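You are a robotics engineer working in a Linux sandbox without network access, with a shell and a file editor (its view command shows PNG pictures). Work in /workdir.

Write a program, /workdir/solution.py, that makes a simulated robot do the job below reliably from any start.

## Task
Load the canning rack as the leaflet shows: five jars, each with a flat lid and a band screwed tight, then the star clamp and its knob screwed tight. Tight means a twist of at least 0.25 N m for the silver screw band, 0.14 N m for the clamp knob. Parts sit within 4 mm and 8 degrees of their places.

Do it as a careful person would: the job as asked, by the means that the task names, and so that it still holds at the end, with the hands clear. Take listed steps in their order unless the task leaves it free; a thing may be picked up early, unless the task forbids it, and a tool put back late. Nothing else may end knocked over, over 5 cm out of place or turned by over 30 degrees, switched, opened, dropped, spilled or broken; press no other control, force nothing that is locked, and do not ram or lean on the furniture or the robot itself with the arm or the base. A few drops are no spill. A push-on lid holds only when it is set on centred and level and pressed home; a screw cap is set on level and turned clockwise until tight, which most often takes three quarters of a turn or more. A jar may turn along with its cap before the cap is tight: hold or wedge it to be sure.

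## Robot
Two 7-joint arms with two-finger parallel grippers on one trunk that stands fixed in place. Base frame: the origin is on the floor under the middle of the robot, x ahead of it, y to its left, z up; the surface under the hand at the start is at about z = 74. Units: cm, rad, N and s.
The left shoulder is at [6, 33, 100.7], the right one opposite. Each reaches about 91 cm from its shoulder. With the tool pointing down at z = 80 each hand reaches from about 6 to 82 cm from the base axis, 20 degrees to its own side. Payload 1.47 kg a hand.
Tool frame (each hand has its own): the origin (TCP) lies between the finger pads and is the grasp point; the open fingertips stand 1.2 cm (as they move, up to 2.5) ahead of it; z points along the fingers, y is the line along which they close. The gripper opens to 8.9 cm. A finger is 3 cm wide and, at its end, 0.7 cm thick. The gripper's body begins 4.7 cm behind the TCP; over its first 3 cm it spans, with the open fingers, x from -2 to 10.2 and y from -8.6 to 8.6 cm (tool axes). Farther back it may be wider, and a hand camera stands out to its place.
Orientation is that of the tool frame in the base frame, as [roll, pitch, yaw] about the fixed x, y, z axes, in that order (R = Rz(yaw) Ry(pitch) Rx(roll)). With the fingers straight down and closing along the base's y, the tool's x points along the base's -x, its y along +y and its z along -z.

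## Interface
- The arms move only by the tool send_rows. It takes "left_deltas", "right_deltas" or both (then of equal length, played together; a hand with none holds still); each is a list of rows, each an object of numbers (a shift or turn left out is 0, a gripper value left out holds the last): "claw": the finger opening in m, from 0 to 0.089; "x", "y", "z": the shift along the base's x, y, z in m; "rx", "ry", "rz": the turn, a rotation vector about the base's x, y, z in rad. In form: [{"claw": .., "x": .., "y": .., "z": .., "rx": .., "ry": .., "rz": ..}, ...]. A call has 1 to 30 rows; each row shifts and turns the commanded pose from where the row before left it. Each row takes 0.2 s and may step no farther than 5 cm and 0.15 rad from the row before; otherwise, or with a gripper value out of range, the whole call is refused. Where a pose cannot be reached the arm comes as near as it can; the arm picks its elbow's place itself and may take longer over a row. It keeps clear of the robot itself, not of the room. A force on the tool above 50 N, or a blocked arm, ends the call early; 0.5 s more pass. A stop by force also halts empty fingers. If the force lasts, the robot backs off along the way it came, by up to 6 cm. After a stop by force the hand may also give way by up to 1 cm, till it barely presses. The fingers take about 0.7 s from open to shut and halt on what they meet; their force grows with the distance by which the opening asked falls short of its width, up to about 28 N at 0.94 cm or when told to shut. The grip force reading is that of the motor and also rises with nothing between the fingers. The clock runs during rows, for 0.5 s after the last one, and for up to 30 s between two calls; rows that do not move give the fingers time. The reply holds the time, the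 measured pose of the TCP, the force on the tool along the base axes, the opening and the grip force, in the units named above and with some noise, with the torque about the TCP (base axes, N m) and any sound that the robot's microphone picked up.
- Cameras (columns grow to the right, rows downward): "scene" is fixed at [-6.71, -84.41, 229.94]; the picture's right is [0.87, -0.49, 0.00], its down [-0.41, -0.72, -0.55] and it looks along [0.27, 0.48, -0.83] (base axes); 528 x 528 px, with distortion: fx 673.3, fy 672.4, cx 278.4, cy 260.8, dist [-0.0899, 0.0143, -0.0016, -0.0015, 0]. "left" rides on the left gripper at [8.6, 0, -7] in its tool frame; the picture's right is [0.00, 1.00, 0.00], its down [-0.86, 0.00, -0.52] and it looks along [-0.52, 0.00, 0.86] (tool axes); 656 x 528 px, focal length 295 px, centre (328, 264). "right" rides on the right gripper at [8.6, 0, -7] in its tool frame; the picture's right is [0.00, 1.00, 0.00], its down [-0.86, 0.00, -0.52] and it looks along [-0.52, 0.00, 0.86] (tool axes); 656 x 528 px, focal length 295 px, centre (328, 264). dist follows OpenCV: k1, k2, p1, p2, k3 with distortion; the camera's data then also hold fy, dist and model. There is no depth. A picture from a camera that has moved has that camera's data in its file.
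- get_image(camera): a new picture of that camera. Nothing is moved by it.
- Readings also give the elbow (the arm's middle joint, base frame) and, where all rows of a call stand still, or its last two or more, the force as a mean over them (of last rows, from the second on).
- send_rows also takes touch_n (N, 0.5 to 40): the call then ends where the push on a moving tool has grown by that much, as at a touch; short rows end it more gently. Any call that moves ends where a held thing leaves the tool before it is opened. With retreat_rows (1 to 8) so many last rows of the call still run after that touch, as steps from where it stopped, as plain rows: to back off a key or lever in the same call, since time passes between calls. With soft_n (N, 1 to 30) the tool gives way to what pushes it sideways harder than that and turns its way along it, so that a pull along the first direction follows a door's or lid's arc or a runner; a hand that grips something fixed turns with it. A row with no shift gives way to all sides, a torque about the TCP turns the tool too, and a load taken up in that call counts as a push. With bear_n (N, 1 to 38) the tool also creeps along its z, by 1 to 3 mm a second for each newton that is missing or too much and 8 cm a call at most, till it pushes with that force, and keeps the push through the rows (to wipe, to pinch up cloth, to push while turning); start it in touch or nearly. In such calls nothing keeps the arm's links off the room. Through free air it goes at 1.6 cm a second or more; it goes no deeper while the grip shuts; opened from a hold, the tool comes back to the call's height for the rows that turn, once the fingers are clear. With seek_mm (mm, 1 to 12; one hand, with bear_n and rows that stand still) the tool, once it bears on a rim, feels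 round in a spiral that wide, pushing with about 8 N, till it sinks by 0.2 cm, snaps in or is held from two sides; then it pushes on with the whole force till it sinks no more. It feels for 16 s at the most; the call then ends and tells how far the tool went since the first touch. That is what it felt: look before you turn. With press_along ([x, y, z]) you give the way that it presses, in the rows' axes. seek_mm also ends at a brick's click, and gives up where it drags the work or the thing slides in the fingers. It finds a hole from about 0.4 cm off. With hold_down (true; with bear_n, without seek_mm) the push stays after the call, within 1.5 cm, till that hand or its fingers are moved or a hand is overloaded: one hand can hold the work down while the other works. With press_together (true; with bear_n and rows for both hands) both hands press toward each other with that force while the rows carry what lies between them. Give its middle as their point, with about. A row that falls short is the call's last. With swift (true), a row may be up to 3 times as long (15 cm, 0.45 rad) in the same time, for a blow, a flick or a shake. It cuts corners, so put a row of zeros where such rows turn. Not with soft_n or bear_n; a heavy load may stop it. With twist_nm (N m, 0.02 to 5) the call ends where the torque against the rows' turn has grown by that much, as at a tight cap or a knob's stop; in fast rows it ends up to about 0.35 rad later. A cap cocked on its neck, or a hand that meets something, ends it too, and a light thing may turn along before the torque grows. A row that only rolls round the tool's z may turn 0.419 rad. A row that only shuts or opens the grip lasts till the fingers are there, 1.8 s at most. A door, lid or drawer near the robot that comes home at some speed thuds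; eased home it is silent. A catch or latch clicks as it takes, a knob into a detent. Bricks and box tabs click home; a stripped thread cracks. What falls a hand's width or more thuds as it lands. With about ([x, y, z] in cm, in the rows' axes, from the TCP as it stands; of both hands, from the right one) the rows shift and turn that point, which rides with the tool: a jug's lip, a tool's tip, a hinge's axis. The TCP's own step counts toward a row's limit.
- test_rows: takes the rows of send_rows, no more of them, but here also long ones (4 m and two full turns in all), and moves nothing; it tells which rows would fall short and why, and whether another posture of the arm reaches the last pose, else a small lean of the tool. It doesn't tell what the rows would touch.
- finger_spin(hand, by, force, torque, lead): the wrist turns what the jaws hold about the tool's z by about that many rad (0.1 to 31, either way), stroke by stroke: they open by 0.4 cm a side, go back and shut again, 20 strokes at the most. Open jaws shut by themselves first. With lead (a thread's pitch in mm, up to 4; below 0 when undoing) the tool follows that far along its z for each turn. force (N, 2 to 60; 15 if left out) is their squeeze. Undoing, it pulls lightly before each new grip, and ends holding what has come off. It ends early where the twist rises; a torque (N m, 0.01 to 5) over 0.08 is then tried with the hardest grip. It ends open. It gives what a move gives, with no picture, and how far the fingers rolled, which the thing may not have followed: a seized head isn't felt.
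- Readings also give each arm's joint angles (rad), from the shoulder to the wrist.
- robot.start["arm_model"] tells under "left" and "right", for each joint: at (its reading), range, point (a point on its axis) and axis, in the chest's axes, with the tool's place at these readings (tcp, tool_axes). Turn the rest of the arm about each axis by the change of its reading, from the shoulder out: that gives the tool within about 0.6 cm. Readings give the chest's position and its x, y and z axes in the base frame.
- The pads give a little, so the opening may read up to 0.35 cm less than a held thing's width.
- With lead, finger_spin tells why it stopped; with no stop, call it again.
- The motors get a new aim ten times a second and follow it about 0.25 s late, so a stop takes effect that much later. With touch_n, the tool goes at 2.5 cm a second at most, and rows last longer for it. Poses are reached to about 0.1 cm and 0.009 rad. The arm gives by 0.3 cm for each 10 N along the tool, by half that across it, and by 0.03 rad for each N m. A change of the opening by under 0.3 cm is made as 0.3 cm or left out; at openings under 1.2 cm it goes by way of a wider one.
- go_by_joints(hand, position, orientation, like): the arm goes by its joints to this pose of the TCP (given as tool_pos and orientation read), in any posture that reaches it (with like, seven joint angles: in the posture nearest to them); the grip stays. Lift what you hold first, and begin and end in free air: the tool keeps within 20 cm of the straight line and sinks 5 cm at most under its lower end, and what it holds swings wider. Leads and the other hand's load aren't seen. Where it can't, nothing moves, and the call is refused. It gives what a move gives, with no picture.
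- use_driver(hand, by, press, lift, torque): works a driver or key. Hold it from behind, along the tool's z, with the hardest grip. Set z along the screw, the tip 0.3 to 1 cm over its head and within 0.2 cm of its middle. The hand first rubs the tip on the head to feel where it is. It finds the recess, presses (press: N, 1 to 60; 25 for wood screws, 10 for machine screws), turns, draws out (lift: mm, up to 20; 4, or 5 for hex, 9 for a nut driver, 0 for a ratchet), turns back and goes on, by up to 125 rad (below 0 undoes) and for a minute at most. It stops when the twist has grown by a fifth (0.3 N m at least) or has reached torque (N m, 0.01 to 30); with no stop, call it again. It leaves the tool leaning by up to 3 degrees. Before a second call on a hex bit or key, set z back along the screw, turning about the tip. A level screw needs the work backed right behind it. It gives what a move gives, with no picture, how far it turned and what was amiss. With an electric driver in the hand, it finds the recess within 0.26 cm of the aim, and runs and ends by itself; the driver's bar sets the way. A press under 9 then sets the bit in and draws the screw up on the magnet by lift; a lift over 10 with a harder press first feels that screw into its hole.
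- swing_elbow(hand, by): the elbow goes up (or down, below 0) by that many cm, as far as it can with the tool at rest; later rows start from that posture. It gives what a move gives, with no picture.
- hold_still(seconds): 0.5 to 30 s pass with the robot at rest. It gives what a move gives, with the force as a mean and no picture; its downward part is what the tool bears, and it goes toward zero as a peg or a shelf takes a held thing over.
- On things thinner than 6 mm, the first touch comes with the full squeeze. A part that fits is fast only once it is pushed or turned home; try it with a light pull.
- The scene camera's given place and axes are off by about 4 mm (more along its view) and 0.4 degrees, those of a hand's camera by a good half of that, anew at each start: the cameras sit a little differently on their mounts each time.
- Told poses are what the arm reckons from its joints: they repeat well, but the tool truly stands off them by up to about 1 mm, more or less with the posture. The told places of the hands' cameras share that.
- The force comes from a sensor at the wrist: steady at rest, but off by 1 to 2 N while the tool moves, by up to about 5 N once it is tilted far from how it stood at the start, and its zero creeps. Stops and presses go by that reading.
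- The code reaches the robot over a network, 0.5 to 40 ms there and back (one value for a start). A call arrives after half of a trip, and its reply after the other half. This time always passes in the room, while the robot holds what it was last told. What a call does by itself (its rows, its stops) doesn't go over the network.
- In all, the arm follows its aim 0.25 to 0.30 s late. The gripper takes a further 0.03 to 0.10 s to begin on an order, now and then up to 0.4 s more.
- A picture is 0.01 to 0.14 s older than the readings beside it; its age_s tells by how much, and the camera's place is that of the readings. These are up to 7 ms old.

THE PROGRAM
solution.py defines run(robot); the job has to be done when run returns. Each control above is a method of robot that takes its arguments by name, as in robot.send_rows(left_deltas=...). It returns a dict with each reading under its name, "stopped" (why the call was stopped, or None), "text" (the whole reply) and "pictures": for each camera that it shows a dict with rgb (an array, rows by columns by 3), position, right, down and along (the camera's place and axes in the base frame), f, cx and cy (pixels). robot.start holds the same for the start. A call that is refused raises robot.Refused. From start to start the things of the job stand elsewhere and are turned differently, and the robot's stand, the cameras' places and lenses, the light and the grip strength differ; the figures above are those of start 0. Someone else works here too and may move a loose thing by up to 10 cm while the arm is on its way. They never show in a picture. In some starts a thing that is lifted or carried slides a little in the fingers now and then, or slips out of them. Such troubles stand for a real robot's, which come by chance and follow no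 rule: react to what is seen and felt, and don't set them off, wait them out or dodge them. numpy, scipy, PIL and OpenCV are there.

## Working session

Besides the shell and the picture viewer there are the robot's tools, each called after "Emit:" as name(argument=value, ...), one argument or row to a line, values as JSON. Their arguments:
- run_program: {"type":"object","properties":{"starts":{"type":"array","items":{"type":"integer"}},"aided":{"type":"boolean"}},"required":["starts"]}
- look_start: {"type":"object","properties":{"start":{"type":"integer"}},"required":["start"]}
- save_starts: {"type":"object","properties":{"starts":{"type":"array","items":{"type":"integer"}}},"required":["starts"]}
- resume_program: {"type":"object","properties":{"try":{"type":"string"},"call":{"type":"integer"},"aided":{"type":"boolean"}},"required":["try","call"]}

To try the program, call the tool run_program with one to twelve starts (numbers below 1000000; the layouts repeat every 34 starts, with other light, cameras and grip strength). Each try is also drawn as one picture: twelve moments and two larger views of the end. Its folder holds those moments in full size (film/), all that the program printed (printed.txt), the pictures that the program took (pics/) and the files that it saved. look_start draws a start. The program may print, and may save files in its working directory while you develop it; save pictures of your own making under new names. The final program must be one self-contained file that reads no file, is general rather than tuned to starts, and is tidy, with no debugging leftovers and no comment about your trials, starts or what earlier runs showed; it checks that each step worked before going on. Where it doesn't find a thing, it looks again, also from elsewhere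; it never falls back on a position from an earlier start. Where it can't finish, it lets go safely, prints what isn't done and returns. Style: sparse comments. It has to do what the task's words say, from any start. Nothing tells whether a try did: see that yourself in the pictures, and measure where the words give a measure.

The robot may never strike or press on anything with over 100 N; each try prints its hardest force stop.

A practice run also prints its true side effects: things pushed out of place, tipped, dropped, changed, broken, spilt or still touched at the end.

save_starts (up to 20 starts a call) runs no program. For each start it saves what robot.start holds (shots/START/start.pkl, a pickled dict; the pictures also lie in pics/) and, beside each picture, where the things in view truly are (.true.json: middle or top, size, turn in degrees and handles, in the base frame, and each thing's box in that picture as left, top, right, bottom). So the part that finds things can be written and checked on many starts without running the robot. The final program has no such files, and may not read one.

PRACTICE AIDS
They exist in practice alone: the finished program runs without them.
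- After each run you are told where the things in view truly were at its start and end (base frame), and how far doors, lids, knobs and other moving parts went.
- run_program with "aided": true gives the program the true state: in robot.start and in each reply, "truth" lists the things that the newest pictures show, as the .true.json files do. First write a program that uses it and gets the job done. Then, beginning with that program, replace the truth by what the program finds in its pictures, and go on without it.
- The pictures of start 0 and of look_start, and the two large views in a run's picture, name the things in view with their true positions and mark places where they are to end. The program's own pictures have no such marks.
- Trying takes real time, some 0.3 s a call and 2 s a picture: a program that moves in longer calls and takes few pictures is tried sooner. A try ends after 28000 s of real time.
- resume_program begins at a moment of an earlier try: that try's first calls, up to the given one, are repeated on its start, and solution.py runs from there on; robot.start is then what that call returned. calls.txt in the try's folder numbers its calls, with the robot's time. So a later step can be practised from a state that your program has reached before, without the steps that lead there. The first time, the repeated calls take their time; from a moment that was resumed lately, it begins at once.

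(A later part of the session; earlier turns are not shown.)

```bash
cd /workdir && ls && wc -l src/*.py dev/*.py && cat build.sh && cat src/a_head.py src/c_arm.py
```

```text
__pycache__
build.sh
dev
pics
runs
shots
solution.py
src
src_v1
start0
   49 src/a_head.py
  134 src/b2_find.py
  134 src/b_view.py
  145 src/c_arm.py
  595 src/d_job.py
   74 dev/base.py
   10 dev/crop.py
   17 dev/data.py
   15 dev/e1.py
   16 dev/e2.py
   26 dev/e3.py
   15 dev/e4.py
    5 dev/e5.py
   26 dev/e6.py
   20 dev/e7.py
   26 dev/geo.py
   22 dev/layouts.py
   12 dev/lib.py
   44 dev/log.py
   14 dev/mont.py
    8 dev/reach.py
   15 dev/slips.py
   23 dev/surv.py
   10 dev/t.py
   16 dev/t2.py
   25 dev/top.py
 1496 total
#!/bin/bash
cd /workdir
if [ "$1" = final ]; then cat src/a_head.py src/b_view.py src/b2_find.py src/c_arm.py src/d_job.py | grep -v '# dev$' > solution.py
else cat src/a_head.py src/b_view.py src/b2_find.py src/c_arm.py src/d_job.py dev/log.py $@ > solution.py; fi
python -m py_compile solution.py && wc -l solution.py
"""Load a canning rack: jars, lids, bands, star clamp and knob, in the leaflet's order."""
from collections import Counter
from dataclasses import dataclass

import cv2
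import numpy as np
from scipy.ndimage import gaussian_filter1d, minimum_filter1d
from scipy.optimize import least_squares
from scipy.spatial.transform import Rotation

TABLE = 74.0
UP = np.array([0.0, 0.0, 1.0])
FIFTH = 2 * np.pi / 5
CAMERA = np.array([8.6, 0.0, -7.0])
CAMERA_AXES = np.array([[0, -0.856, -0.517], [1, 0, 0], [0, -0.517, 0.856]])


class Trouble(Exception):
    """A step did not work out."""


def spin(vector):
    return Rotation.from_rotvec(vector).as_matrix()


def frame(yaw, lean=0.0):
    """Tool axes with the camera towards yaw and the fingers leaning that way."""
    return spin([0, 0, yaw]) @ spin([0, -lean, 0]) @ np.diag([1.0, -1.0, -1.0])


def wrap(angle, period=2 * np.pi):
    return (angle + period / 2) % period - period / 2


def heading(angle):
    return np.stack([np.cos(angle), np.sin(angle), np.zeros_like(angle)], -1)


def at(point, z):
    return np.array([point[0], point[1], z], float)


def apart(a, b):
    return float(np.hypot(a[0] - b[0], a[1] - b[1]))


def tip_length(gap):
    """How far the fingertips stand ahead of the TCP at this opening."""
    return np.sqrt(5.5 ** 2 - (gap / 2 - 0.9) ** 2) - 3.0


JOINT_STIFFNESS = np.array([1500, 1500, 1000, 1000, 1000, 800, 800.0])


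def grip_pose(kind, pos, yaw, lean):
    """Tool pose that holds a part at pos; a leaning hand takes it near the fingertips' low corner."""
    axes = frame(yaw, lean)
    shift = min(0.7, 2 * lean)
    floor = pos[2] + 0.42 if kind is STAR else TABLE + 0.1
    tips = at(pos, max(pos[2] + kind.tips, floor + (1.5 - shift) * np.sin(lean)))
    return tips + axes @ [shift, 0, -tip_length(kind.width)], yaw, lean


def view_pose(target, height, yaw, lean, slant=0.17):
    """Tool pose at that height from which the camera looks down on the target."""
    axes = frame(yaw, lean)
    slant = max(slant, min(lean, 0.26))
    ray, camera = axes @ [-np.sin(slant), 0, np.cos(slant)], axes @ CAMERA
    return target + ray * (height + camera[2] - target[2]) / ray[2] - camera, yaw, lean


def lifted(pose, by):
    return (pose[0] + by * UP, *pose[1:])


def level(pose, height):
    return (at(pose[0], height), *pose[1:])


def hand_points(pose, gap):
    """Points on the outside of the fingers, the gripper's body and the camera."""
    tip = tip_length(gap)
    profile = (0, 0), (0.75, 0), (1.05, 1.7), (1.3, 3.3), (2.3, 4.6), (4.15, 5.9), (4.15, 9)
    points = [(x, side * (gap / 2 + out), tip - back) for x in (-1.5, 0, 1.5) for side in (-1, 1) for out, back in profile]
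    points += [(x, y, -4.7) for x in (-2, 0, 2, 4, 6, 8, 10.2) for y in (-4.7, -2.3, 0, 2.3, 4.7)]
    points += [(x, y, -8) for x in (-5.7, 11) for y in (-4, 0, 4)]
    return pose[0] + np.array(points) @ frame(*pose[1:]).T


class Arm:
    def __init__(self, robot, side, readings):
        self.robot, self.side, self.readings = robot, side, readings
        self.model = robot.start["arm_model"][side]
        self.shoulder = np.add(robot.start["chest position"], self.model["point"][0])
        self.mount = np.zeros(6)
        self.calibrated = False
        self.held = None
        self.offset, self.twist = np.zeros(3), 0.0  # how the held part lies in the hand

    def read(self, name):
        return np.array(self.readings[f"{self.side}_{name}"], float)

    pos = property(lambda self: self.read("tool_pos"))
    force = property(lambda self: self.read("contact_force"))
    torque = property(lambda self: self.read("wrist_torque"))
    gap = property(lambda self: float(self.read("finger_gap")))
    axes = property(lambda self: Rotation.from_euler("xyz", self.read("orientation")).as_matrix())
    lean = property(lambda self: np.arcsin(self.axes[2, 0]))
    pose = property(lambda self: (self.pos, self.yaw, self.lean))

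    @property
    def yaw(self):
        """The tool's yaw, unwrapped by the wrist's roll."""
        roll = self.read("joint angles")[6] * np.sign(self.model["axis"][6][2])
        guess = self.bearing(self.pos) + roll
        return guess + wrap(np.arctan2(self.axes[1, 0], self.axes[0, 0]) - guess)

    def bearing(self, point):
        return np.arctan2(point[1] - self.shoulder[1], point[0] - self.shoulder[0])

    def reaches(self, pose):
        z = frame(*pose[1:])[:, 2]
        line = pose[0] - 24.7 * z - self.shoulder
        out = line - z * (line @ z)
        return 20.0 < np.linalg.norm(line - 7.6 * out / np.linalg.norm(out)) < 64.0

    def send(self, rows, **options):
        """Play rows; returns why the arm stopped early, or None."""
        for i in range(0, len(rows), 30):
            reply = self.robot.send_rows(**{self.side + "_deltas": rows[i:i + 30]}, **options)
            self.readings.update(reply)
            if reply["stopped"]:
                return reply["stopped"]
        return None

    @staticmethod
    def row(shift=(0, 0, 0), turn=(0, 0, 0)):
        values = [*(np.array(shift) / 100), *turn]
        return dict(zip(("x", "y", "z", "rx", "ry", "rz"), map(float, values)))

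    def path(self, poses, step=4.5, start=None):
        """Rows from the present pose through poses of (position, yaw, lean)."""
        rows, axes = [], frame(*start[1:]) if start else self.axes
        last = np.hstack(start or self.pose)
        for pose in poses:
            change = np.hstack(pose) - last
            count = int(max(np.linalg.norm(change[:3]) / step, np.linalg.norm(change[3:]) / 0.13)) + 1
            for k in range(1, count + 1):
                turned = frame(*(last + change * k / count)[3:])
                rows.append(self.row(change[:3] / count, Rotation.from_matrix(turned @ axes.T).as_rotvec()))
                axes = turned
            last = last + change
        return rows

    def move(self, *poses, step=4.5):
        """Go through poses in free air."""
        stopped = self.send(self.path(poses, step) + [{}])
        if not stopped and np.linalg.norm(self.pos - poses[-1][0]) > 0.2:
            stopped = self.send(self.path(poses[-1:], step) + [{}])
        if stopped or np.linalg.norm(self.pos - poses[-1][0]) > 0.5:
            raise Trouble(f"the {self.side} arm did not arrive ({stopped})")

    def feel(self, pose, touch, step=0.5):
        """Go to a pose, or as far as a touch; tells whether there was one."""
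        return bool(self.send(self.path([pose], step), touch_n=touch))

    def jaws(self, gap):
        self.send([{"claw": float(np.clip(gap, 0, 8.9)) / 100}])

    def grips(self, kind):
        return abs(self.gap - kind.width) < 0.35 and self.read("finger_force") > 5

    def look(self):
        return View(self.robot.get_image(camera=self.side)["pictures"][self.side], self.mount, self.gap)

    def compliance(self):
        """Shift of the aim (cm) per newton of force on the tool."""
        turn, shift, points, axes = np.eye(3), np.zeros(3), [], []
        joints = zip(self.model["point"], self.model["axis"], self.read("joint angles") - self.model["at"])
        for point, axis, angle in joints:
            points.append(turn @ point + shift)
            axes.append(turn @ axis)
            about = spin(axes[-1] * angle)
            turn, shift = about @ turn, about @ (shift - points[-1]) + points[-1]
        levers = np.cross(axes, turn @ self.model["tcp"] + shift - np.array(points))
        return (levers.T / JOINT_STIFFNESS) @ levers / 100 + self.axes @ np.diag([0.015, 0.015, 0.03]) @ self.axes.T

    def load(self, force, rounds=3):
        """Shift the aim until the force on the tool reads as given."""
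        for _ in range(rounds):
            missing = force - self.force
            if abs(missing).max() < 1.0:
                break
            self.send([self.row(-self.compliance() @ missing / 2)] * 2 + [{}])
```

```bash
cd /workdir && cat src/d_job.py | sed -n 1,420p
```

```text
CLEAR = 87.5  # height above everything on the table
PARKS = {"left": (35.0, 52.0, 103.0), "right": (35.0, -50.0, 103.0)}
SURVEYS = (
    {"left": ((37, 52), (63, 52), (63, 16), (37, 14)), "right": ((37, -26), (63, -26))},
    {"left": ((49, 66), (68, 36), (48, 33)), "right": ((49, -4), (66, -8), (50, -43))},
)
COUNTS = ((STAR, 1), (BAND, 5), (LID, 5), (JAR, 5), (KNOB, 1))
POST = 5  # stations 0 to 4 are the holes
LEANS = np.arange(0, 0.76, 0.05)
FLAT = np.pi / 7  # angle between the band's flats
TWISTS = {BAND: (0.32, 0.28), KNOB: (0.2, 0.16)}  # aimed at, and least accepted


class Job:
    def __init__(self, robot):
        self.robot = robot
        readings = dict(robot.start)
        self.arms = [Arm(robot, side, readings) for side in ("left", "right")]
        self.rack = None
        self.rack_known = False
        self.leaflet = np.zeros((0, 3))
        self.table = None
        self.stands = []
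        self.loose = []
        self.surveyed = 0
        self.stacks = [[] for _ in range(6)]
        self.turned = Counter()
        self.tight = set()
        self.order = list(range(5))

    # Room and reach

    def station(self, index, kind=RACK):
        """Where a part of this kind meets the rack."""
        return at(self.rack.pos + 7.5 * (index != POST) * heading(self.rack.yaw + index * FIFTH), kind.seat)

    def clearance(self, points, around):
        """Least room between points and all that does not stand right at around."""
        placed = [Part(kind, self.station(index, kind)) for index, stack in enumerate(self.stacks) for kind in stack]
        posts = [(*p.pos[:2], p.kind.radius, p.pos[2] + p.kind.height) for p in self.loose + placed]
        posts.append((*self.rack.pos[:2], 0.8, 85.2))
        posts = [post for post in posts if apart(post, around) > 1.5]
        posts = np.array(posts + [(*self.rack.pos[:2], RACK.radius, TABLE + RACK.height)])
        beside = np.linalg.norm(points[:, None, :2] - posts[:, :2], axis=2) - posts[:, 2]
        room = np.maximum(beside, points[:, 2:] - posts[:, 3]).min()
        if len(self.leaflet):
            away = points[:, None] - self.leaflet - (points[:, None, 2:] - TABLE) * [0.55, 0, 1]
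            room = min(room, np.maximum(abs(away[..., 1]) - 1, -away[..., 0]).min() - 0.5)
        return room

    def yaws(self, arm, kind, pos, lean):
        """Yaws at which the arm can take or leave a part at pos, best first."""
        rated, top = [], self.cruise(kind, lean)
        for turn in np.arange(-2.0, 2.01, 0.1):
            yaw = arm.bearing(pos) + turn
            pose = grip_pose(kind, pos, yaw, lean)
            if all(map(arm.reaches, (pose, level(pose, top), view_pose(pos, top, yaw, lean)))):
                room = self.clearance(hand_points(pose, kind.width + 1.4), pos)
                if room > 0.3:
                    rated.append((min(room, 1.5) - 0.4 * abs(turn), yaw))
        return [yaw for _, yaw in sorted(rated, reverse=True)]

    def best_yaw(self, arm, kind, pos, lean):
        for yaw in self.yaws(arm, kind, pos, lean):
            return yaw
        raise Trouble(f"there is no room for the hand with the {kind.name}")

    def plan(self, part, goal):
        """The least lean, and the arm, that take the part straight to the goal."""
        for lean in LEANS[LEANS < part.kind.max_lean + 0.01]:
            for arm in self.arms:
                if self.yaws(arm, part.kind, part.pos, lean) and self.yaws(arm, part.kind, goal, lean):
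                    return arm, lean
        return None

    def free_spots(self, part):
        """Places on the table where a part can be set down, roomy and near ones first."""
        others = [(p.pos, p.kind.radius) for p in self.loose + [self.rack] if p is not part]
        others += [(pos, 8.0) for pos in self.stands]
        spots = []
        for x in np.arange(30.0, 86, 2):
            for y in np.arange(-44.0, 66, 2):
                room = min(apart((x, y), pos) - radius for pos, radius in others) - part.kind.radius
                if room > 2.0 and cv2.pointPolygonTest(self.table, (x, y), False) >= 0:
                    spots.append((min(room, 6) - 0.05 * apart((x, y), part.pos), x, y))
        return [np.array([x, y, TABLE]) for _, x, y in sorted(spots, reverse=True)]

    @staticmethod
    def cruise(kind, lean):
        """TCP height at which the hand and a part in it pass over everything."""
        return grip_pose(kind, CLEAR * UP, 0.0, lean)[0][2]

    def travel(self, arm, pose):
        """Rise, cross over and come down to a pose, with the other arm out of the way."""
        for other in self.arms:
            if other is not arm:
                self.park(other)
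        self.cross(arm, pose)

    def cross(self, arm, pose):
        top = self.cruise(arm.held.kind if arm.held else BAND, max(arm.lean, pose[2]))
        arm.move(level(arm.pose, max(top, arm.pos[2])), level(pose, max(top, pose[0][2])), pose)

    def park(self, arm):
        home = np.array(PARKS[arm.side])
        if np.linalg.norm(arm.pos - home) > 1:
            self.cross(arm, (home, arm.bearing(home), 0.0))

    def views(self, arm, target, height, yaw, lean, slant=0.17):
        """Pictures of the target from above, from a new place each time."""
        for facing, rise in ((yaw, 0), (arm.bearing(target) + 0.4, 4), (arm.bearing(target) - 0.4, 9)):
            for tilt in [lean] if arm.held else lean + LEANS[:6]:
                pose = view_pose(target, height + rise, facing, tilt, slant)
                if arm.reaches(pose):
                    self.travel(arm, pose)
                    yield arm.look()
                    break

    # Finding things

    def listed(self):
        return len(self.loose) + sum(map(len, self.stacks))

    def survey(self):
        """Look the table over and list the rack and all parts that are not on it yet."""
        self.robot.tag = "survey"  # dev
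        views, middle = [], np.array([58.0, 12.0, TABLE])
        for stops in SURVEYS:
            for arm in self.arms:
                for x, y in stops[arm.side]:
                    self.travel(arm, (np.array([x, y, 104.0]), 0.0, 0.1 + x / 190))
                    views.append(arm.look())
            if not self.rack_known:
                self.rack = next(iter(search(views, RACK, middle, 45, 1)), self.rack)
            if self.rack is None:
                continue
            self.leaflet = find_leaflet(views, self.rack)
            self.loose, missing = [], []
            for kind, count in COUNTS:
                count -= sum(stack.count(kind) for stack in self.stacks)
                for rest in kind.rests:
                    found = search(views, kind, at(middle, rest), 58, count, self.loose + [self.rack]) if count else []
                    self.loose += found
                    count -= len(found)
                missing += [kind.name] * count
            print("  loose", [(p.kind.name, *p.pos.round(1).tolist()) for p in self.loose])  # dev
            self.surveyed = self.listed()
            if not missing:
                return
        if self.rack is None:
            raise Trouble("the rack was not found")
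        print("Not in sight:", ", ".join(missing))

    def calibrate(self, arm):
        """Work out how the camera sits on the hand, from views of a band."""
        self.robot.tag = "cal"  # dev
        bands = [part for part in self.loose if part.kind is BAND]
        for band in sorted(bands, key=lambda part: abs(apart(part.pos, arm.shoulder) - 48)):
            views, edges, top = [], [], band.pos + BAND.height * UP
            for height, turn, slant in ((90, -1.5, 0.17), (99, -1.5, 0.17), (90, -1.3, 0.6),
                                        (90, 1.3, 0.6), (99, 1.5, 0.17), (90, 1.5, 0.17)):
                pose = view_pose(top, height, arm.bearing(top) + turn, 0.0, slant)
                if arm.reaches(pose) and self.clearance(hand_points(pose, 8.9), top) > 1:
                    self.travel(arm, pose)
                    view = arm.look()
                    found = measure(view, band, 0.9)
                    if found.support > 0.7:
                        views.append(view)
                        edges.append(found.edges)
            if len(views) >= 5:
                mount, error = calibrate(views, edges, top, 1.99)
                print("mount", arm.side, mount.round(4), error)  # dev
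                if error < 0.05:
                    arm.mount, arm.calibrated = mount, True
                    return
        raise Trouble(f"the {arm.side} camera could not be calibrated")

    def rack_yaw(self, view):
        """The rack's turn, from its empty holes and the tops of what stands in the others."""
        rings = []
        for index, stack in enumerate(self.stacks[:POST]):
            outline = (stack[-1].outline if stack else HOLE)[::2].copy()
            outline[:, :3] += 7.5 * heading(index * FIFTH) + (stack[-1].seat - TABLE if stack else 0) * UP
            rings.append(outline)
        alike = all(stack == self.stacks[0] for stack in self.stacks[:POST])
        turns = (np.arange(-3, 4) if alike else np.arange(-17, 18)) * FIFTH / 7
        fits = [fit(view, "colour", np.vstack(rings), self.rack.pos, self.rack.yaw + turn, 0.1, 0.1) for turn in turns]
        best = max(fits, key=lambda found: found.support)
        print("  holes", (best.pos - self.rack.pos).round(2), "yaw %.3f sup %.2f" % (best.yaw, best.support))  # dev
        return best.yaw if best.support > 0.35 else None

    def find_rack(self, arm, lean, index=POST):
        """Measure the rack from above, following it if it has been moved; returns the picture."""
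        for _ in range(3):
            near = [self.rack.pos + share * (self.station(index) - self.rack.pos) + RACK.height * UP for share in (0, 0.5, 1)]
            target = next((p for p in near if arm.reaches(view_pose(p, 94.0, arm.bearing(p), lean, 0.26))), near[-1])
            for view in self.views(arm, target, 94.0, arm.bearing(target), lean, 0.26):
                rim = measure(view, self.rack, 1.0)
                if rim.support > 0.4:
                    self.rack_known &= apart(rim.pos, self.rack.pos) < 0.2
                    self.rack.pos = rim.pos
                    yaw = self.rack.yaw if self.rack_known else self.rack_yaw(view)
                    if yaw is not None:
                        self.rack.yaw, self.rack_known = yaw, True
                        return view
                    continue
                found = search([view], RACK, self.rack.pos, 13, 1)
                if found:
                    self.rack.pos, self.rack_known = found[0].pos, False
                    break
            else:
                break
        raise Trouble("the rack could not be measured")

    def inspect(self, arm, part, yaw, lean):
        """Measure a loose part from above, following it if it has been moved."""
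        kind = part.kind
        self.robot.tag = "inspect " + kind.name  # dev
        others = [p for p in self.loose + [self.rack] if p is not part]
        target = part.pos + kind.height * UP
        for view in self.views(arm, target, self.cruise(BAND, lean), yaw, lean, 0.3 if kind is STAR else 0.17):
            rays = [(rest - part.pos[2]) / (view.eye[2] - target[2]) * (view.eye - target) for rest in kind.rests]
            fits = [measure(view, Part(kind, part.pos + ray, part.yaw), 1.0) for ray in rays]
            found = max(fits, key=lambda f: f.support - abs(f.growth))
            if found.support > 0.75:
                part.pos, part.yaw = found.pos, found.yaw
                return
            for rest in kind.rests:
                for moved in search([view], kind, at(part.pos, rest), 13, 1, others):
                    part.pos, part.yaw = moved.pos, moved.yaw
                    raise Trouble(f"the {kind.name} has been moved")
        self.loose.remove(part)
        raise Trouble(f"the {kind.name} is gone from its place")

    def behold(self, arm, kind, pos, facing, lean):
        """Measure a part that should lie on the rack at pos; None if it is not seen there."""
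        self.robot.tag = "confirm " + kind.name  # dev
        height = self.cruise(BAND, lean) + (4 if kind in (STAR, KNOB) else 0.5)
        for view in self.views(arm, pos + kind.height * UP, height, facing, lean, 0.3 if kind is STAR else 0.17):
            self.note_hold(arm, view)  # dev
            found = measure(view, Part(kind, pos, self.rack.yaw))
            if found.support > (0.4 if kind is JAR else 0.55):
                return found
        return None

    # Handling

    def pick(self, arm, part, lean):
        kind = part.kind
        yaw = self.best_yaw(arm, kind, part.pos, lean)
        arm.jaws(kind.width + 1.4)
        self.inspect(arm, part, yaw, lean)
        pose = grip_pose(kind, part.pos, yaw, lean)
        self.robot.tag = "hover " + kind.name  # dev
        self.travel(arm, lifted(pose, kind.height - kind.tips + 1.0))
        found = measure(arm.look(), part)
        if found.support < 0.35 or apart(found.pos, part.pos) > 0.45:
            raise Trouble(f"the {kind.name} is no longer under the hand")
        if arm.feel(pose, 4.0) and arm.pos[2] - pose[0][2] > 0.3:
            raise Trouble(f"the fingers met something above the {kind.name}")
        arm.jaws(0)
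        if not arm.grips(kind):
            raise Trouble(f"the {kind.name} was not gripped")
        arm.held, arm.offset, arm.twist = part, arm.axes.T @ (part.pos - arm.pos), part.yaw - arm.yaw
        self.robot.tag = "gripped " + kind.name; self.note_hold(arm, arm.look())  # dev
        self.loose.remove(part)
        arm.move(lifted(arm.pose, 2.0), step=0.7)

    def note_hold(self, arm, view):  # dev
        if arm.held:  # dev
            p = Part(arm.held.kind, arm.pos + arm.axes @ arm.offset, arm.yaw + arm.twist)  # dev
            f = fit(view, p.kind.layer, p.kind.outline, p.pos, p.yaw, 0.6, 0.06 * (p.kind is STAR))  # dev
            print("  inhand", p.kind.name, (frame(arm.yaw).T @ (f.pos - p.pos))[:2].round(2), "sup %.2f g %.2f" % (f.support, f.growth), "offset", arm.offset.round(2), "twist %.3f" % arm.twist)  # dev

    def lower(self, arm, pos, yaw, lean, start, touch, slack=np.inf):
        """Set the held part down at pos; returns how far above that it came to rest."""
        pose = pos - frame(yaw, lean) @ arm.offset, yaw, lean
        self.travel(arm, lifted(pose, start))
        self.robot.tag = "above " + arm.held.kind.name; self.note_hold(arm, arm.look())  # dev
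        free = arm.force
        arm.feel(lifted(pose, -0.5), touch, 0.15)
        if arm.pos[2] - pose[0][2] > slack and arm.grips(arm.held.kind):
            print("seek", (arm.pos - pose[0]).round(2))  # dev
            arm.send([{}] * 3, bear_n=5, seek_mm=3, press_along=[0, 0, -1])
            arm.load(free)
            arm.feel(level(arm.pose, pose[0][2] - 0.5), touch, 0.15)
        print("lower", arm.held.kind.name, (arm.pos - pose[0]).round(2), arm.force)  # dev
        if not arm.grips(arm.held.kind):
            raise Trouble(f"the {arm.held.kind.name} slipped out of the hand")
        return arm.pos[2] - pose[0][2]

    def release(self, arm, kind):
        arm.held = None
        arm.jaws(kind.width + 1.0)
        arm.move(lifted(arm.pose, kind.height), step=1.5)

    def set_down(self, arm, pos, lean):
        """Leave the held part on the table."""
        part = arm.held
        self.lower(arm, pos, self.best_yaw(arm, part.kind, pos, lean), lean, 1.8, 4.0)
        part.pos, part.yaw = pos, arm.yaw + arm.twist
        self.loose.append(part)
        self.release(arm, part.kind)

    def hand_over(self, part, goal):
        """Move a part to a free spot on the table from where it can be taken to the goal."""
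        kind, spots = part.kind, self.free_spots(part)
        for lean in LEANS:
            for arm in self.arms:
                if self.yaws(arm, kind, part.pos, lean):
                    for pos in spots:
                        if self.yaws(arm, kind, pos, lean) and self.plan(Part(kind, pos), goal):
                            self.pick(arm, part, lean)
                            return self.set_down(arm, pos, lean)
        raise Trouble(f"the {kind.name} is out of reach")

    def fetch(self, kind, index):
        """Pick up a part for a station; returns the arm that holds it and its lean."""
        if self.listed() < self.surveyed or not any(part.kind is kind for part in self.loose):
            self.survey()
        goal = self.station(index, kind)
        parts = sorted((p for p in self.loose if p.kind is kind), key=lambda p: apart(p.pos, goal))
        if not parts:
            raise Trouble(f"no {kind.name} is in sight")
        plans = [(plan, part) for part in parts for plan in [self.plan(part, goal)] if plan]
        if not plans:
            self.hand_over(parts[0], goal)
            return self.fetch(kind, index)
        (arm, lean), part = min(plans, key=lambda item: item[0][1])
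        self.pick(arm, part, lean)
        self.robot.tag = "aim " + kind.name  # dev
        view = self.find_rack(arm, lean, index)
        self.note_hold(arm, view)  # dev
        return arm, lean

    # Screwing

    def sweep(self, arm, part, lean):
        """The range of yaw over which the hand can turn a part."""
        middle, most = arm.bearing(part.pos), 0.1
        while most < 1.75 and all(arm.reaches(grip_pose(part.kind, part.pos, middle + side * (most + 0.1), lean))
                                  for side in (-1, 1)):
            most += 0.1
        return middle - most, middle + most

    def grip_for(self, part, arms):
        """The arm and the lean that give the longest strokes on a part."""
        options = [(arm, lean) for lean in LEANS[:5] for arm in arms if self.yaws(arm, part.kind, part.pos, lean)]
        if not options:
            raise Trouble(f"the {part.kind.name} is out of reach")
        return max(options, key=lambda option: np.ptp(self.sweep(option[0], part, option[1])) - 4 * option[1])

    @staticmethod
    def arc(part, start, end, lean, pitch=0.0):
        turns = np.linspace(0, end - start, int(abs(end - start) / 0.125) + 2)
        return [grip_pose(part.kind, part.pos + turn / (2 * np.pi) * pitch * UP, start + turn, lean) for turn in turns]

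    def regrip(self, arm, part, yaw, lean):
        """Open, turn to yaw round the part and close again; returns the free force and torque."""
        arm.held = None
        arm.jaws(part.kind.width + 0.9)
        arm.move(*self.arc(part, arm.yaw, yaw, lean))
        zero = arm.force, arm.torque
        arm.jaws(0)
        if not arm.grips(part.kind):
            raise Trouble(f"the {part.kind.name} is not between the fingers")
        return zero

    def stroke(self, arm, part, index, start, end, lean, free, push, limit):
        """Turn the gripped part along its thread; tells whether it met a stop."""
        kind = part.kind
        arm.load(free + push * UP, 1)
        poses = self.arc(part, start, end, lean, kind.pitch)
        stopped = arm.send(arm.path(poses[1:], start=poses[0]), twist_nm=limit)
        self.turned[index] += start - arm.yaw
        print("stroke", arm.pos, round(self.turned[index], 2), arm.force, arm.torque, stopped)  # dev
        arm.load(free, 2)
        part.pos[2] = kind.seat - np.clip(self.turned[index], 0, kind.turns) / (2 * np.pi) * kind.pitch
        return bool(stopped)

    def run_down(self, arm, part, index, lean):
        """Screw a part down to its stop; one that binds early is backed off again."""
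        kind = part.kind
        low, high = self.sweep(arm, part, lean)
        while self.turned[index] < kind.turns + 12:
            free, _ = self.regrip(arm, part, high, lean)
            push = 6 if kind is BAND else 3
            if self.stroke(arm, part, index, high, low, lean, free, push, 0.08):
                if self.turned[index] > 0.75 * kind.turns:
                    return
                free, _ = self.regrip(arm, part, low, lean)
                self.stroke(arm, part, index, low, min(high, low + self.turned[index] + 1), lean, free, 6, 0.5)
                self.turned[index] = max(self.turned[index], 0)
                raise Trouble(f"the {kind.name} binds on its thread")
        self.turned[index] = kind.turns
        raise Trouble(f"the {kind.name} does not run up against a stop")

    def on_flats(self, arm, band, lean):
        """A yaw at which the fingers lie on two of the band's flats, closing along the rack's rim."""
        low, high = self.sweep(arm, band, lean)
        middle, radial = (low + high) / 2, np.arctan2(*(band.pos - self.rack.pos)[1::-1])
        first = np.clip(middle + wrap(radial + np.pi / 2 - middle, np.pi) + 0.15, low + 0.5, high - FLAT)
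        wave = 0.0
        for share in (0, 1 / 3, 2 / 3):
            self.regrip(arm, band, first + share * FLAT, lean)
            wave -= (arm.gap - BAND.width) * np.exp(2j * np.pi * share)
        return first + np.angle(wave) / (2 * np.pi) % 1 * FLAT

    def tighten(self, arm, part, lean):
        """Twist in small steps up to the torque aimed at; a jar is wedged in its hole meanwhile."""
        aim, least = TWISTS[part.kind]
        best = 0.0
        for attempt in range(4):
            yaw = self.on_flats(arm, part, lean) if part.kind is BAND else arm.bearing(part.pos) + 0.4
            free, idle = self.regrip(arm, part, yaw, lean)
            side = frame(yaw)[:, 1]
            side *= np.sign(np.cross(part.pos - self.rack.pos, side)[2] or 1)
            push = (8.5 + attempt) * UP - 10 * side if part.kind is BAND else 0
```

```bash
cd /workdir && cat src/d_job.py | sed -n 420,600p; cat dev/log.py dev/lib.py dev/data.py dev/lg.sh dev/slips.py dev/crop.py
```

```text
            push = (8.5 + attempt) * UP - 10 * side if part.kind is BAND else 0
            for step in range(10 if part.kind is BAND else 20):
                arm.load(free + push, 1 if step else 3)
                poses = self.arc(part, yaw, yaw - 0.04, lean)
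                arm.send(arm.path(poses[1:], start=poses[0]))
                yaw -= 0.04
                if not arm.grips(part.kind):
                    raise Trouble(f"the fingers slipped off the {part.kind.name}")
                twist = (arm.torque - idle + np.cross(arm.pos - part.pos, arm.force - free) / 100)[2]
                print("  twist %.2f" % twist, (arm.force - free).round(1), arm.gap, arm.pos[2])  # dev
                best = max(best, twist)
                if best > aim:
                    break
            arm.load(free)
            if best > (least if attempt else aim):
                return best
        raise Trouble(f"the {part.kind.name} could not be tightened")

    # The steps

    def load_jar(self, index):
        arm, lean = self.fetch(JAR, index)
        goal = self.station(index, JAR)
        if self.lower(arm, goal, self.best_yaw(arm, JAR, goal, lean), lean, 3.6, 7.0, 1.3) > 1.3:
            raise Trouble("the jar did not go into its hole")
        self.stacks[index].append(JAR)
        self.release(arm, JAR)
        print("  behold jar", bool(self.behold(arm, JAR, goal, arm.yaw, lean)))  # dev

    def load_lid(self, index):
        arm, lean = self.fetch(LID, index)
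        goal = self.station(index, LID)
        if self.lower(arm, goal, self.best_yaw(arm, LID, goal, lean), lean, 1.2, 2.0) > 1.0:
            raise Trouble("the lid met something above the jar")
        self.release(arm, LID)
        found = self.behold(arm, LID, goal, arm.yaw, lean)
        if not found:
            raise Trouble("the lid is not on its jar")
        self.stacks[index].append(LID)

    def load_band(self, index):
        if BAND not in self.stacks[index]:
            arm, lean = self.fetch(BAND, index)
            yaw = self.best_yaw(arm, BAND, self.station(index, BAND), lean)
            lid = self.behold(arm, LID, self.station(index, LID), yaw, lean)
            if not lid:
                raise Trouble("the lid is not on its jar")
            band = Part(BAND, at(lid.pos, BAND.seat))
            if self.lower(arm, band.pos, yaw, lean, 1.8, 3.0, 0.35) > 1.2:
                raise Trouble("the band did not go over the lid")
            self.stacks[index].append(BAND)
            self.turned[index] = 0.0
        else:
            arm, band = self.return_to(BAND, index)
        self.screw(arm, band, index)

    def load_star(self, index):
        arm, lean = self.fetch(STAR, index)
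        goal = self.station(index, STAR)
        yaw = self.best_yaw(arm, STAR, goal, lean)
        yaw += wrap(self.rack.yaw - arm.twist - yaw, FIFTH)
        if self.lower(arm, goal, yaw, lean, 3.8, 4.0, 0.7) > 0.7:
            raise Trouble("the star did not go down the post")
        self.release(arm, STAR)
        found = self.behold(arm, STAR, goal, arm.yaw, lean)
        if not found:
            raise Trouble("the star is not on the post")
        self.stacks[index].append(STAR)

    def load_knob(self, index):
        if KNOB not in self.stacks[index]:
            arm, lean = self.fetch(KNOB, index)
            knob = Part(KNOB, self.station(index, KNOB))
            low, high = self.sweep(arm, knob, lean)
            self.lower(arm, knob.pos, high, lean, 1.5, 3.0)
            free, self.turned[index] = arm.force, 0.0
            self.stroke(arm, knob, index, high, low, lean, free, 4, 0.08)
            caught = arm.feel(lifted(arm.pose, 0.6), 3.0, 0.1)
            print("  pull", caught, arm.pos, arm.force)  # dev
            arm.load(free)
            self.stacks[index].append(KNOB)
        else:
            arm, knob = self.return_to(KNOB, index)
        self.screw(arm, knob, index)

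    def return_to(self, kind, index):
        """Bring open fingers round a band or knob that is already on its thread."""
        sunk = np.clip(self.turned[index], 0, kind.turns) / (2 * np.pi) * kind.pitch
        part = Part(kind, self.station(index, kind) - sunk * UP)
        arm, lean = self.grip_for(part, self.arms)
        yaw = self.best_yaw(arm, kind, part.pos, lean)
        arm.jaws(kind.width + 1.2)
        found = self.behold(arm, kind, part.pos, yaw, lean)
        if not found:
            self.stacks[index].remove(kind)
            raise Trouble(f"the {kind.name} has come off")
        part.pos = found.pos
        pose = grip_pose(kind, part.pos, yaw, lean)
        self.travel(arm, lifted(pose, kind.height + 1))
        if arm.feel(pose, 4.0):
            raise Trouble(f"the fingers met something above the {kind.name}")
        return arm, part

    def screw(self, arm, part, index):
        _, lean = self.grip_for(part, [arm])
        self.run_down(arm, part, index, lean)
        twist = self.tighten(arm, part, lean)
        self.release(arm, part.kind)
        if not self.behold(arm, part.kind, part.pos, arm.yaw, lean) and part.kind is BAND:
            raise Trouble(f"the {part.kind.name} is not seen on its seat")
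        self.tight.add(index)
        print(f"The {part.kind.name} at station {index + 1} is tight: {twist:.2f} N m")

    def prepare(self, _):
        for arm in self.arms:
            self.park(arm)
        self.survey()
        self.table = cv2.convexHull(np.float32([part.pos[:2] for part in self.loose + [self.rack]]))
        self.stands = [part.pos for part in self.loose if part.kind in (LID, STAR)]
        for arm in self.arms[::-1]:
            if not arm.calibrated:
                self.calibrate(arm)
        self.robot.tag = "rack"  # dev
        self.find_rack(self.arms[0], 0.0)
        self.order.sort(key=lambda index: -self.station(index)[0])

    def steps_left(self):
        steps = [(self.load_jar, JAR, self.order), (self.load_lid, LID, self.order), (self.load_band, BAND, self.order),
                 (self.load_star, STAR, [POST]), (self.load_knob, KNOB, [POST])]
        return [(step, kind, index) for step, kind, stations in steps for index in stations
                if kind not in self.stacks[index] or (kind.pitch and index not in self.tight)]

    def let_go(self):
        """Empty both hands and bring them clear; a held part goes back on the table."""
        for arm in self.arms:
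            arm.send([{}])
            if arm.held and arm.grips(arm.held.kind):
                part, lean = arm.held, max(arm.lean, 0.0)
                spots = (pos for pos in self.free_spots(part) if self.yaws(arm, part.kind, pos, lean))
                self.set_down(arm, next(spots, part.pos), lean)
            elif arm.read("finger_force") > 5:
                arm.jaws(max(arm.gap + 1.0, 4.0))
            arm.held = None
            arm.move(level(arm.pose, max(arm.pos[2], self.cruise(BAND, arm.lean))), step=2.0)

    def attempt(self, step, *arguments):
        """Run a step; tells whether it went through."""
        try:
            step(*arguments)
            return True
        except (Trouble, self.robot.Refused) as trouble:
            print("Trouble:", trouble)
            return False

    def run(self):
        tries = Counter()
        ready = any(self.attempt(self.prepare, None) for _ in range(3))
        while ready and self.steps_left():
            step, kind, index = self.steps_left()[0]
            tries[kind, index] += 1
            if tries[kind, index] > 6:
                break
            print("==", step.__name__, index)  # dev
            if not self.attempt(step, index):
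                ready = any(self.attempt(self.let_go) for _ in range(3))
        for arm in self.arms:
            self.attempt(self.park, arm)
        for _, kind, index in self.steps_left():
            print(f"Not done: the {kind.name} at station {index + 1}")
        if not self.steps_left():
            print("The rack is loaded.")


def run(robot):
    robot = Logged(robot)  # dev
    Job(robot).run()

# ---- dev overlay
import pickle, sys, time
class Logged:
    def __init__(s, robot):
        s._r=robot; s.start=robot.start; s.Refused=robot.Refused; s.n=0; s.last=robot.start; s.f=open('log.txt','a',buffering=1); s.truth=robot.start.get('truth'); s.tag=''
    def note(s,*a):
        _print(*a,file=s.f)
    def get_image(s,camera):
        r=s._r.get_image(camera=camera); s.n+=1
        if r.get('truth'): s.truth=r['truth']
        p=dict(r['pictures'][camera]); p['rgb']=cv2.imencode('.png',p['rgb'])[1]
        pickle.dump({'pic':p,'cam':camera,'tag':s.tag,'truth':r.get('truth'),'last':{k:v for k,v in s.last.items() if k not in('pictures','truth','text','arm_model')}},open('v%04d.pkl'%s.n,'wb'))
        s.note(s.n,'PIC',camera,s.tag)
        return r
    def __getattr__(s,name):
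        fn=getattr(s._r,name)
        def call(**k):
            r=fn(**k)
            if name=='test_rows': return r
            s.n+=1; s.last=r
            if r.get('truth'): s.truth=r['truth']
            h=k.get('hand') or ('left' if 'left_deltas' in k else 'right')
            o={a:b for a,b in k.items() if 'deltas' not in a}
            ex=[t for t in r['text'].split('\n') if not t.startswith(('left_','right_','time','chest','right joints','left joints'))]
            s.note(s.n,h[0],'t%.0f'%r['time'],'n%d'%len(k.get(h+'_deltas',[])),o or '','p',r[h+'_tool_pos'],'o',r[h+'_orientation'],'F',r[h+'_contact_force'],'Tz',r[h+'_wrist_torque'][2],'g',r[h+'_finger_gap'],r[h+'_finger_force'],'j7',r[h+'_joint angles'][6],' | '.join(ex)[:230])
            if r.get('truth') and r[h+'_finger_force']>8 and r[h+'_finger_gap']>2:
                t=min(r['truth'],key=lambda t:np.linalg.norm(np.subtract(t['centre'],r[h+'_tool_pos']))+(0.7 if 'jar' in t['name'] and r[h+'_finger_gap']<5.65 else 0))
                s.note('      held',t['name'].split()[-1],(Rotation.from_euler('xyz',r[h+'_orientation']).as_matrix().T@np.subtract(t['centre'],r[h+'_tool_pos'])).round(2),'tilt',t['tilt'],'yaw',t['yaw'],t['centre'])
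            return r
        return call
_print=print
def print(*a):
    LOG.append(0)
    with open('log.txt','a') as f: _print(*a,file=f)
    if not str(a[0]).startswith(('  ','==','stroke','lower','flats','mount','seek','The band at')): _print(*a)
LOG=[]
np.set_printoptions(precision=3,suppress=True,linewidth=200)
_run=run
def run(robot):
    import traceback
    try: _run(robot)
    except Exception as e:
        print('EXC',repr(e)[:300],[(f.name,f.lineno) for f in traceback.extract_tb(e.__traceback__)][2:])
import sys,builtins; sys.path.insert(0,'/workdir/dev')
from data import *; from geo import top,side,plane
def print(*a):
    if not (a and isinstance(a[0],str) and a[0].startswith('  ')): builtins.print(*a)
for f in ('a_head','b_view','b2_find','c_arm'): exec(open('/workdir/src/%s.py'%f).read())
np.set_printoptions(precision=3,suppress=True,linewidth=200)
def mk(d,mount=np.zeros(6)): return View(d['pic'],mount,d['last'][d['cam']+'_finger_gap'])
def tr(d,n): return [t for t in d['truth'] if n in t['name']]
def near(d,n,p=None):
    p=d['pic']['position'] if p is None else p
    return min(tr(d,n),key=lambda t:apart(t['centre'],p))
NAMES={'rack':'rack','jar':'jar','lid':'lid','band':'band','star':'clamp','knob':'knob'}
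import pickle,glob,cv2,numpy as np,sys
sys.path.insert(0,'/workdir/dev')
from mont import mont
def load(f):
    d=pickle.load(open(f,'rb'))
    if d['pic']['rgb'].ndim<3: d['pic']['rgb']=cv2.imdecode(d['pic']['rgb'],1)
    d['file']=f
    return d
def every(run,tag=None,cam=None):
    out=[]
    for f in sorted(glob.glob(run+'/v*.pkl')):
        d=pickle.load(open(f,'rb'))
        if (tag is None or str(d['tag']).startswith(tag)) and (cam is None or d['cam']==cam): out.append(load(f))
    return out
if __name__=='__main__':
    run=sys.argv[1]; ims=[load('%s/v%04d.pkl'%(run,int(n)))['pic']['rgb'] for n in sys.argv[4:]]
    mont(ims,'dev/v.png',int(sys.argv[2]),float(sys.argv[3]))
#!/bin/bash
# run first-call last-call [width]
awk -v a=$2 -v b=$3 '/^[0-9]+ /{n=$1} n>=a && n<=b' runs/$1/log.txt | grep -v "  spot" | sed -E "s/ o \[[^]]*, ([^],]*)\]/ y\1/; s/; the commanded pose now.*//; s/stopped in row/ST/; s/the force on the tool changed by as much as was asked/touch/; s/ j7 [-0-9.]*//; s/ +/ /g; s/, /,/g" | cut -c1-${4:-150}
import sys,re,numpy as np
for R in sys.argv[1:]:
    cur=None; n=0; out=[]
    for l in open(R+'/log.txt'):
        m=re.match(r'(\d+) [lr] t',l)
        if m: n=int(m.group(1)); g=float(re.search(r' g (\S+) (\S+)',l).group(2)); 
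        if m and g<8: cur=None
        if 'left the tool' in l: out.append('LEFT@%d'%n)
        m=re.match(r'\s+held (\w+) \[(.*?)\] tilt (\S+)',l)
        if m:
            v=np.array([float(x) for x in m.group(2).split()]+[float(m.group(3))/30])
            if np.linalg.norm(v[:2])>1.5 : continue
            if cur is not None and cur[0]==m.group(1) and abs(v-cur[1]).max()>0.22: out.append('%s@%d%s'%(cur[0],n,(v-cur[1]).round(2)))
            cur=(m.group(1),v)
    print(R,' '.join(out)[:900])
from lib import *
def mounts(run):
    import re
    M={}
    for l in open(run+'/log.txt'):
        if l.startswith('mount'): M[l.split()[1]]=np.array([float(x) for x in re.search(r'\[(.*)\]',l).group(1).split()])
    return M
def rect(v,c,h,s,grid=1):
    p=dict(v.picture); p['position']=v.eye; p['right'],p['down'],p['along']=v.axes.T
    return top(p,c,h,s,grid)
```

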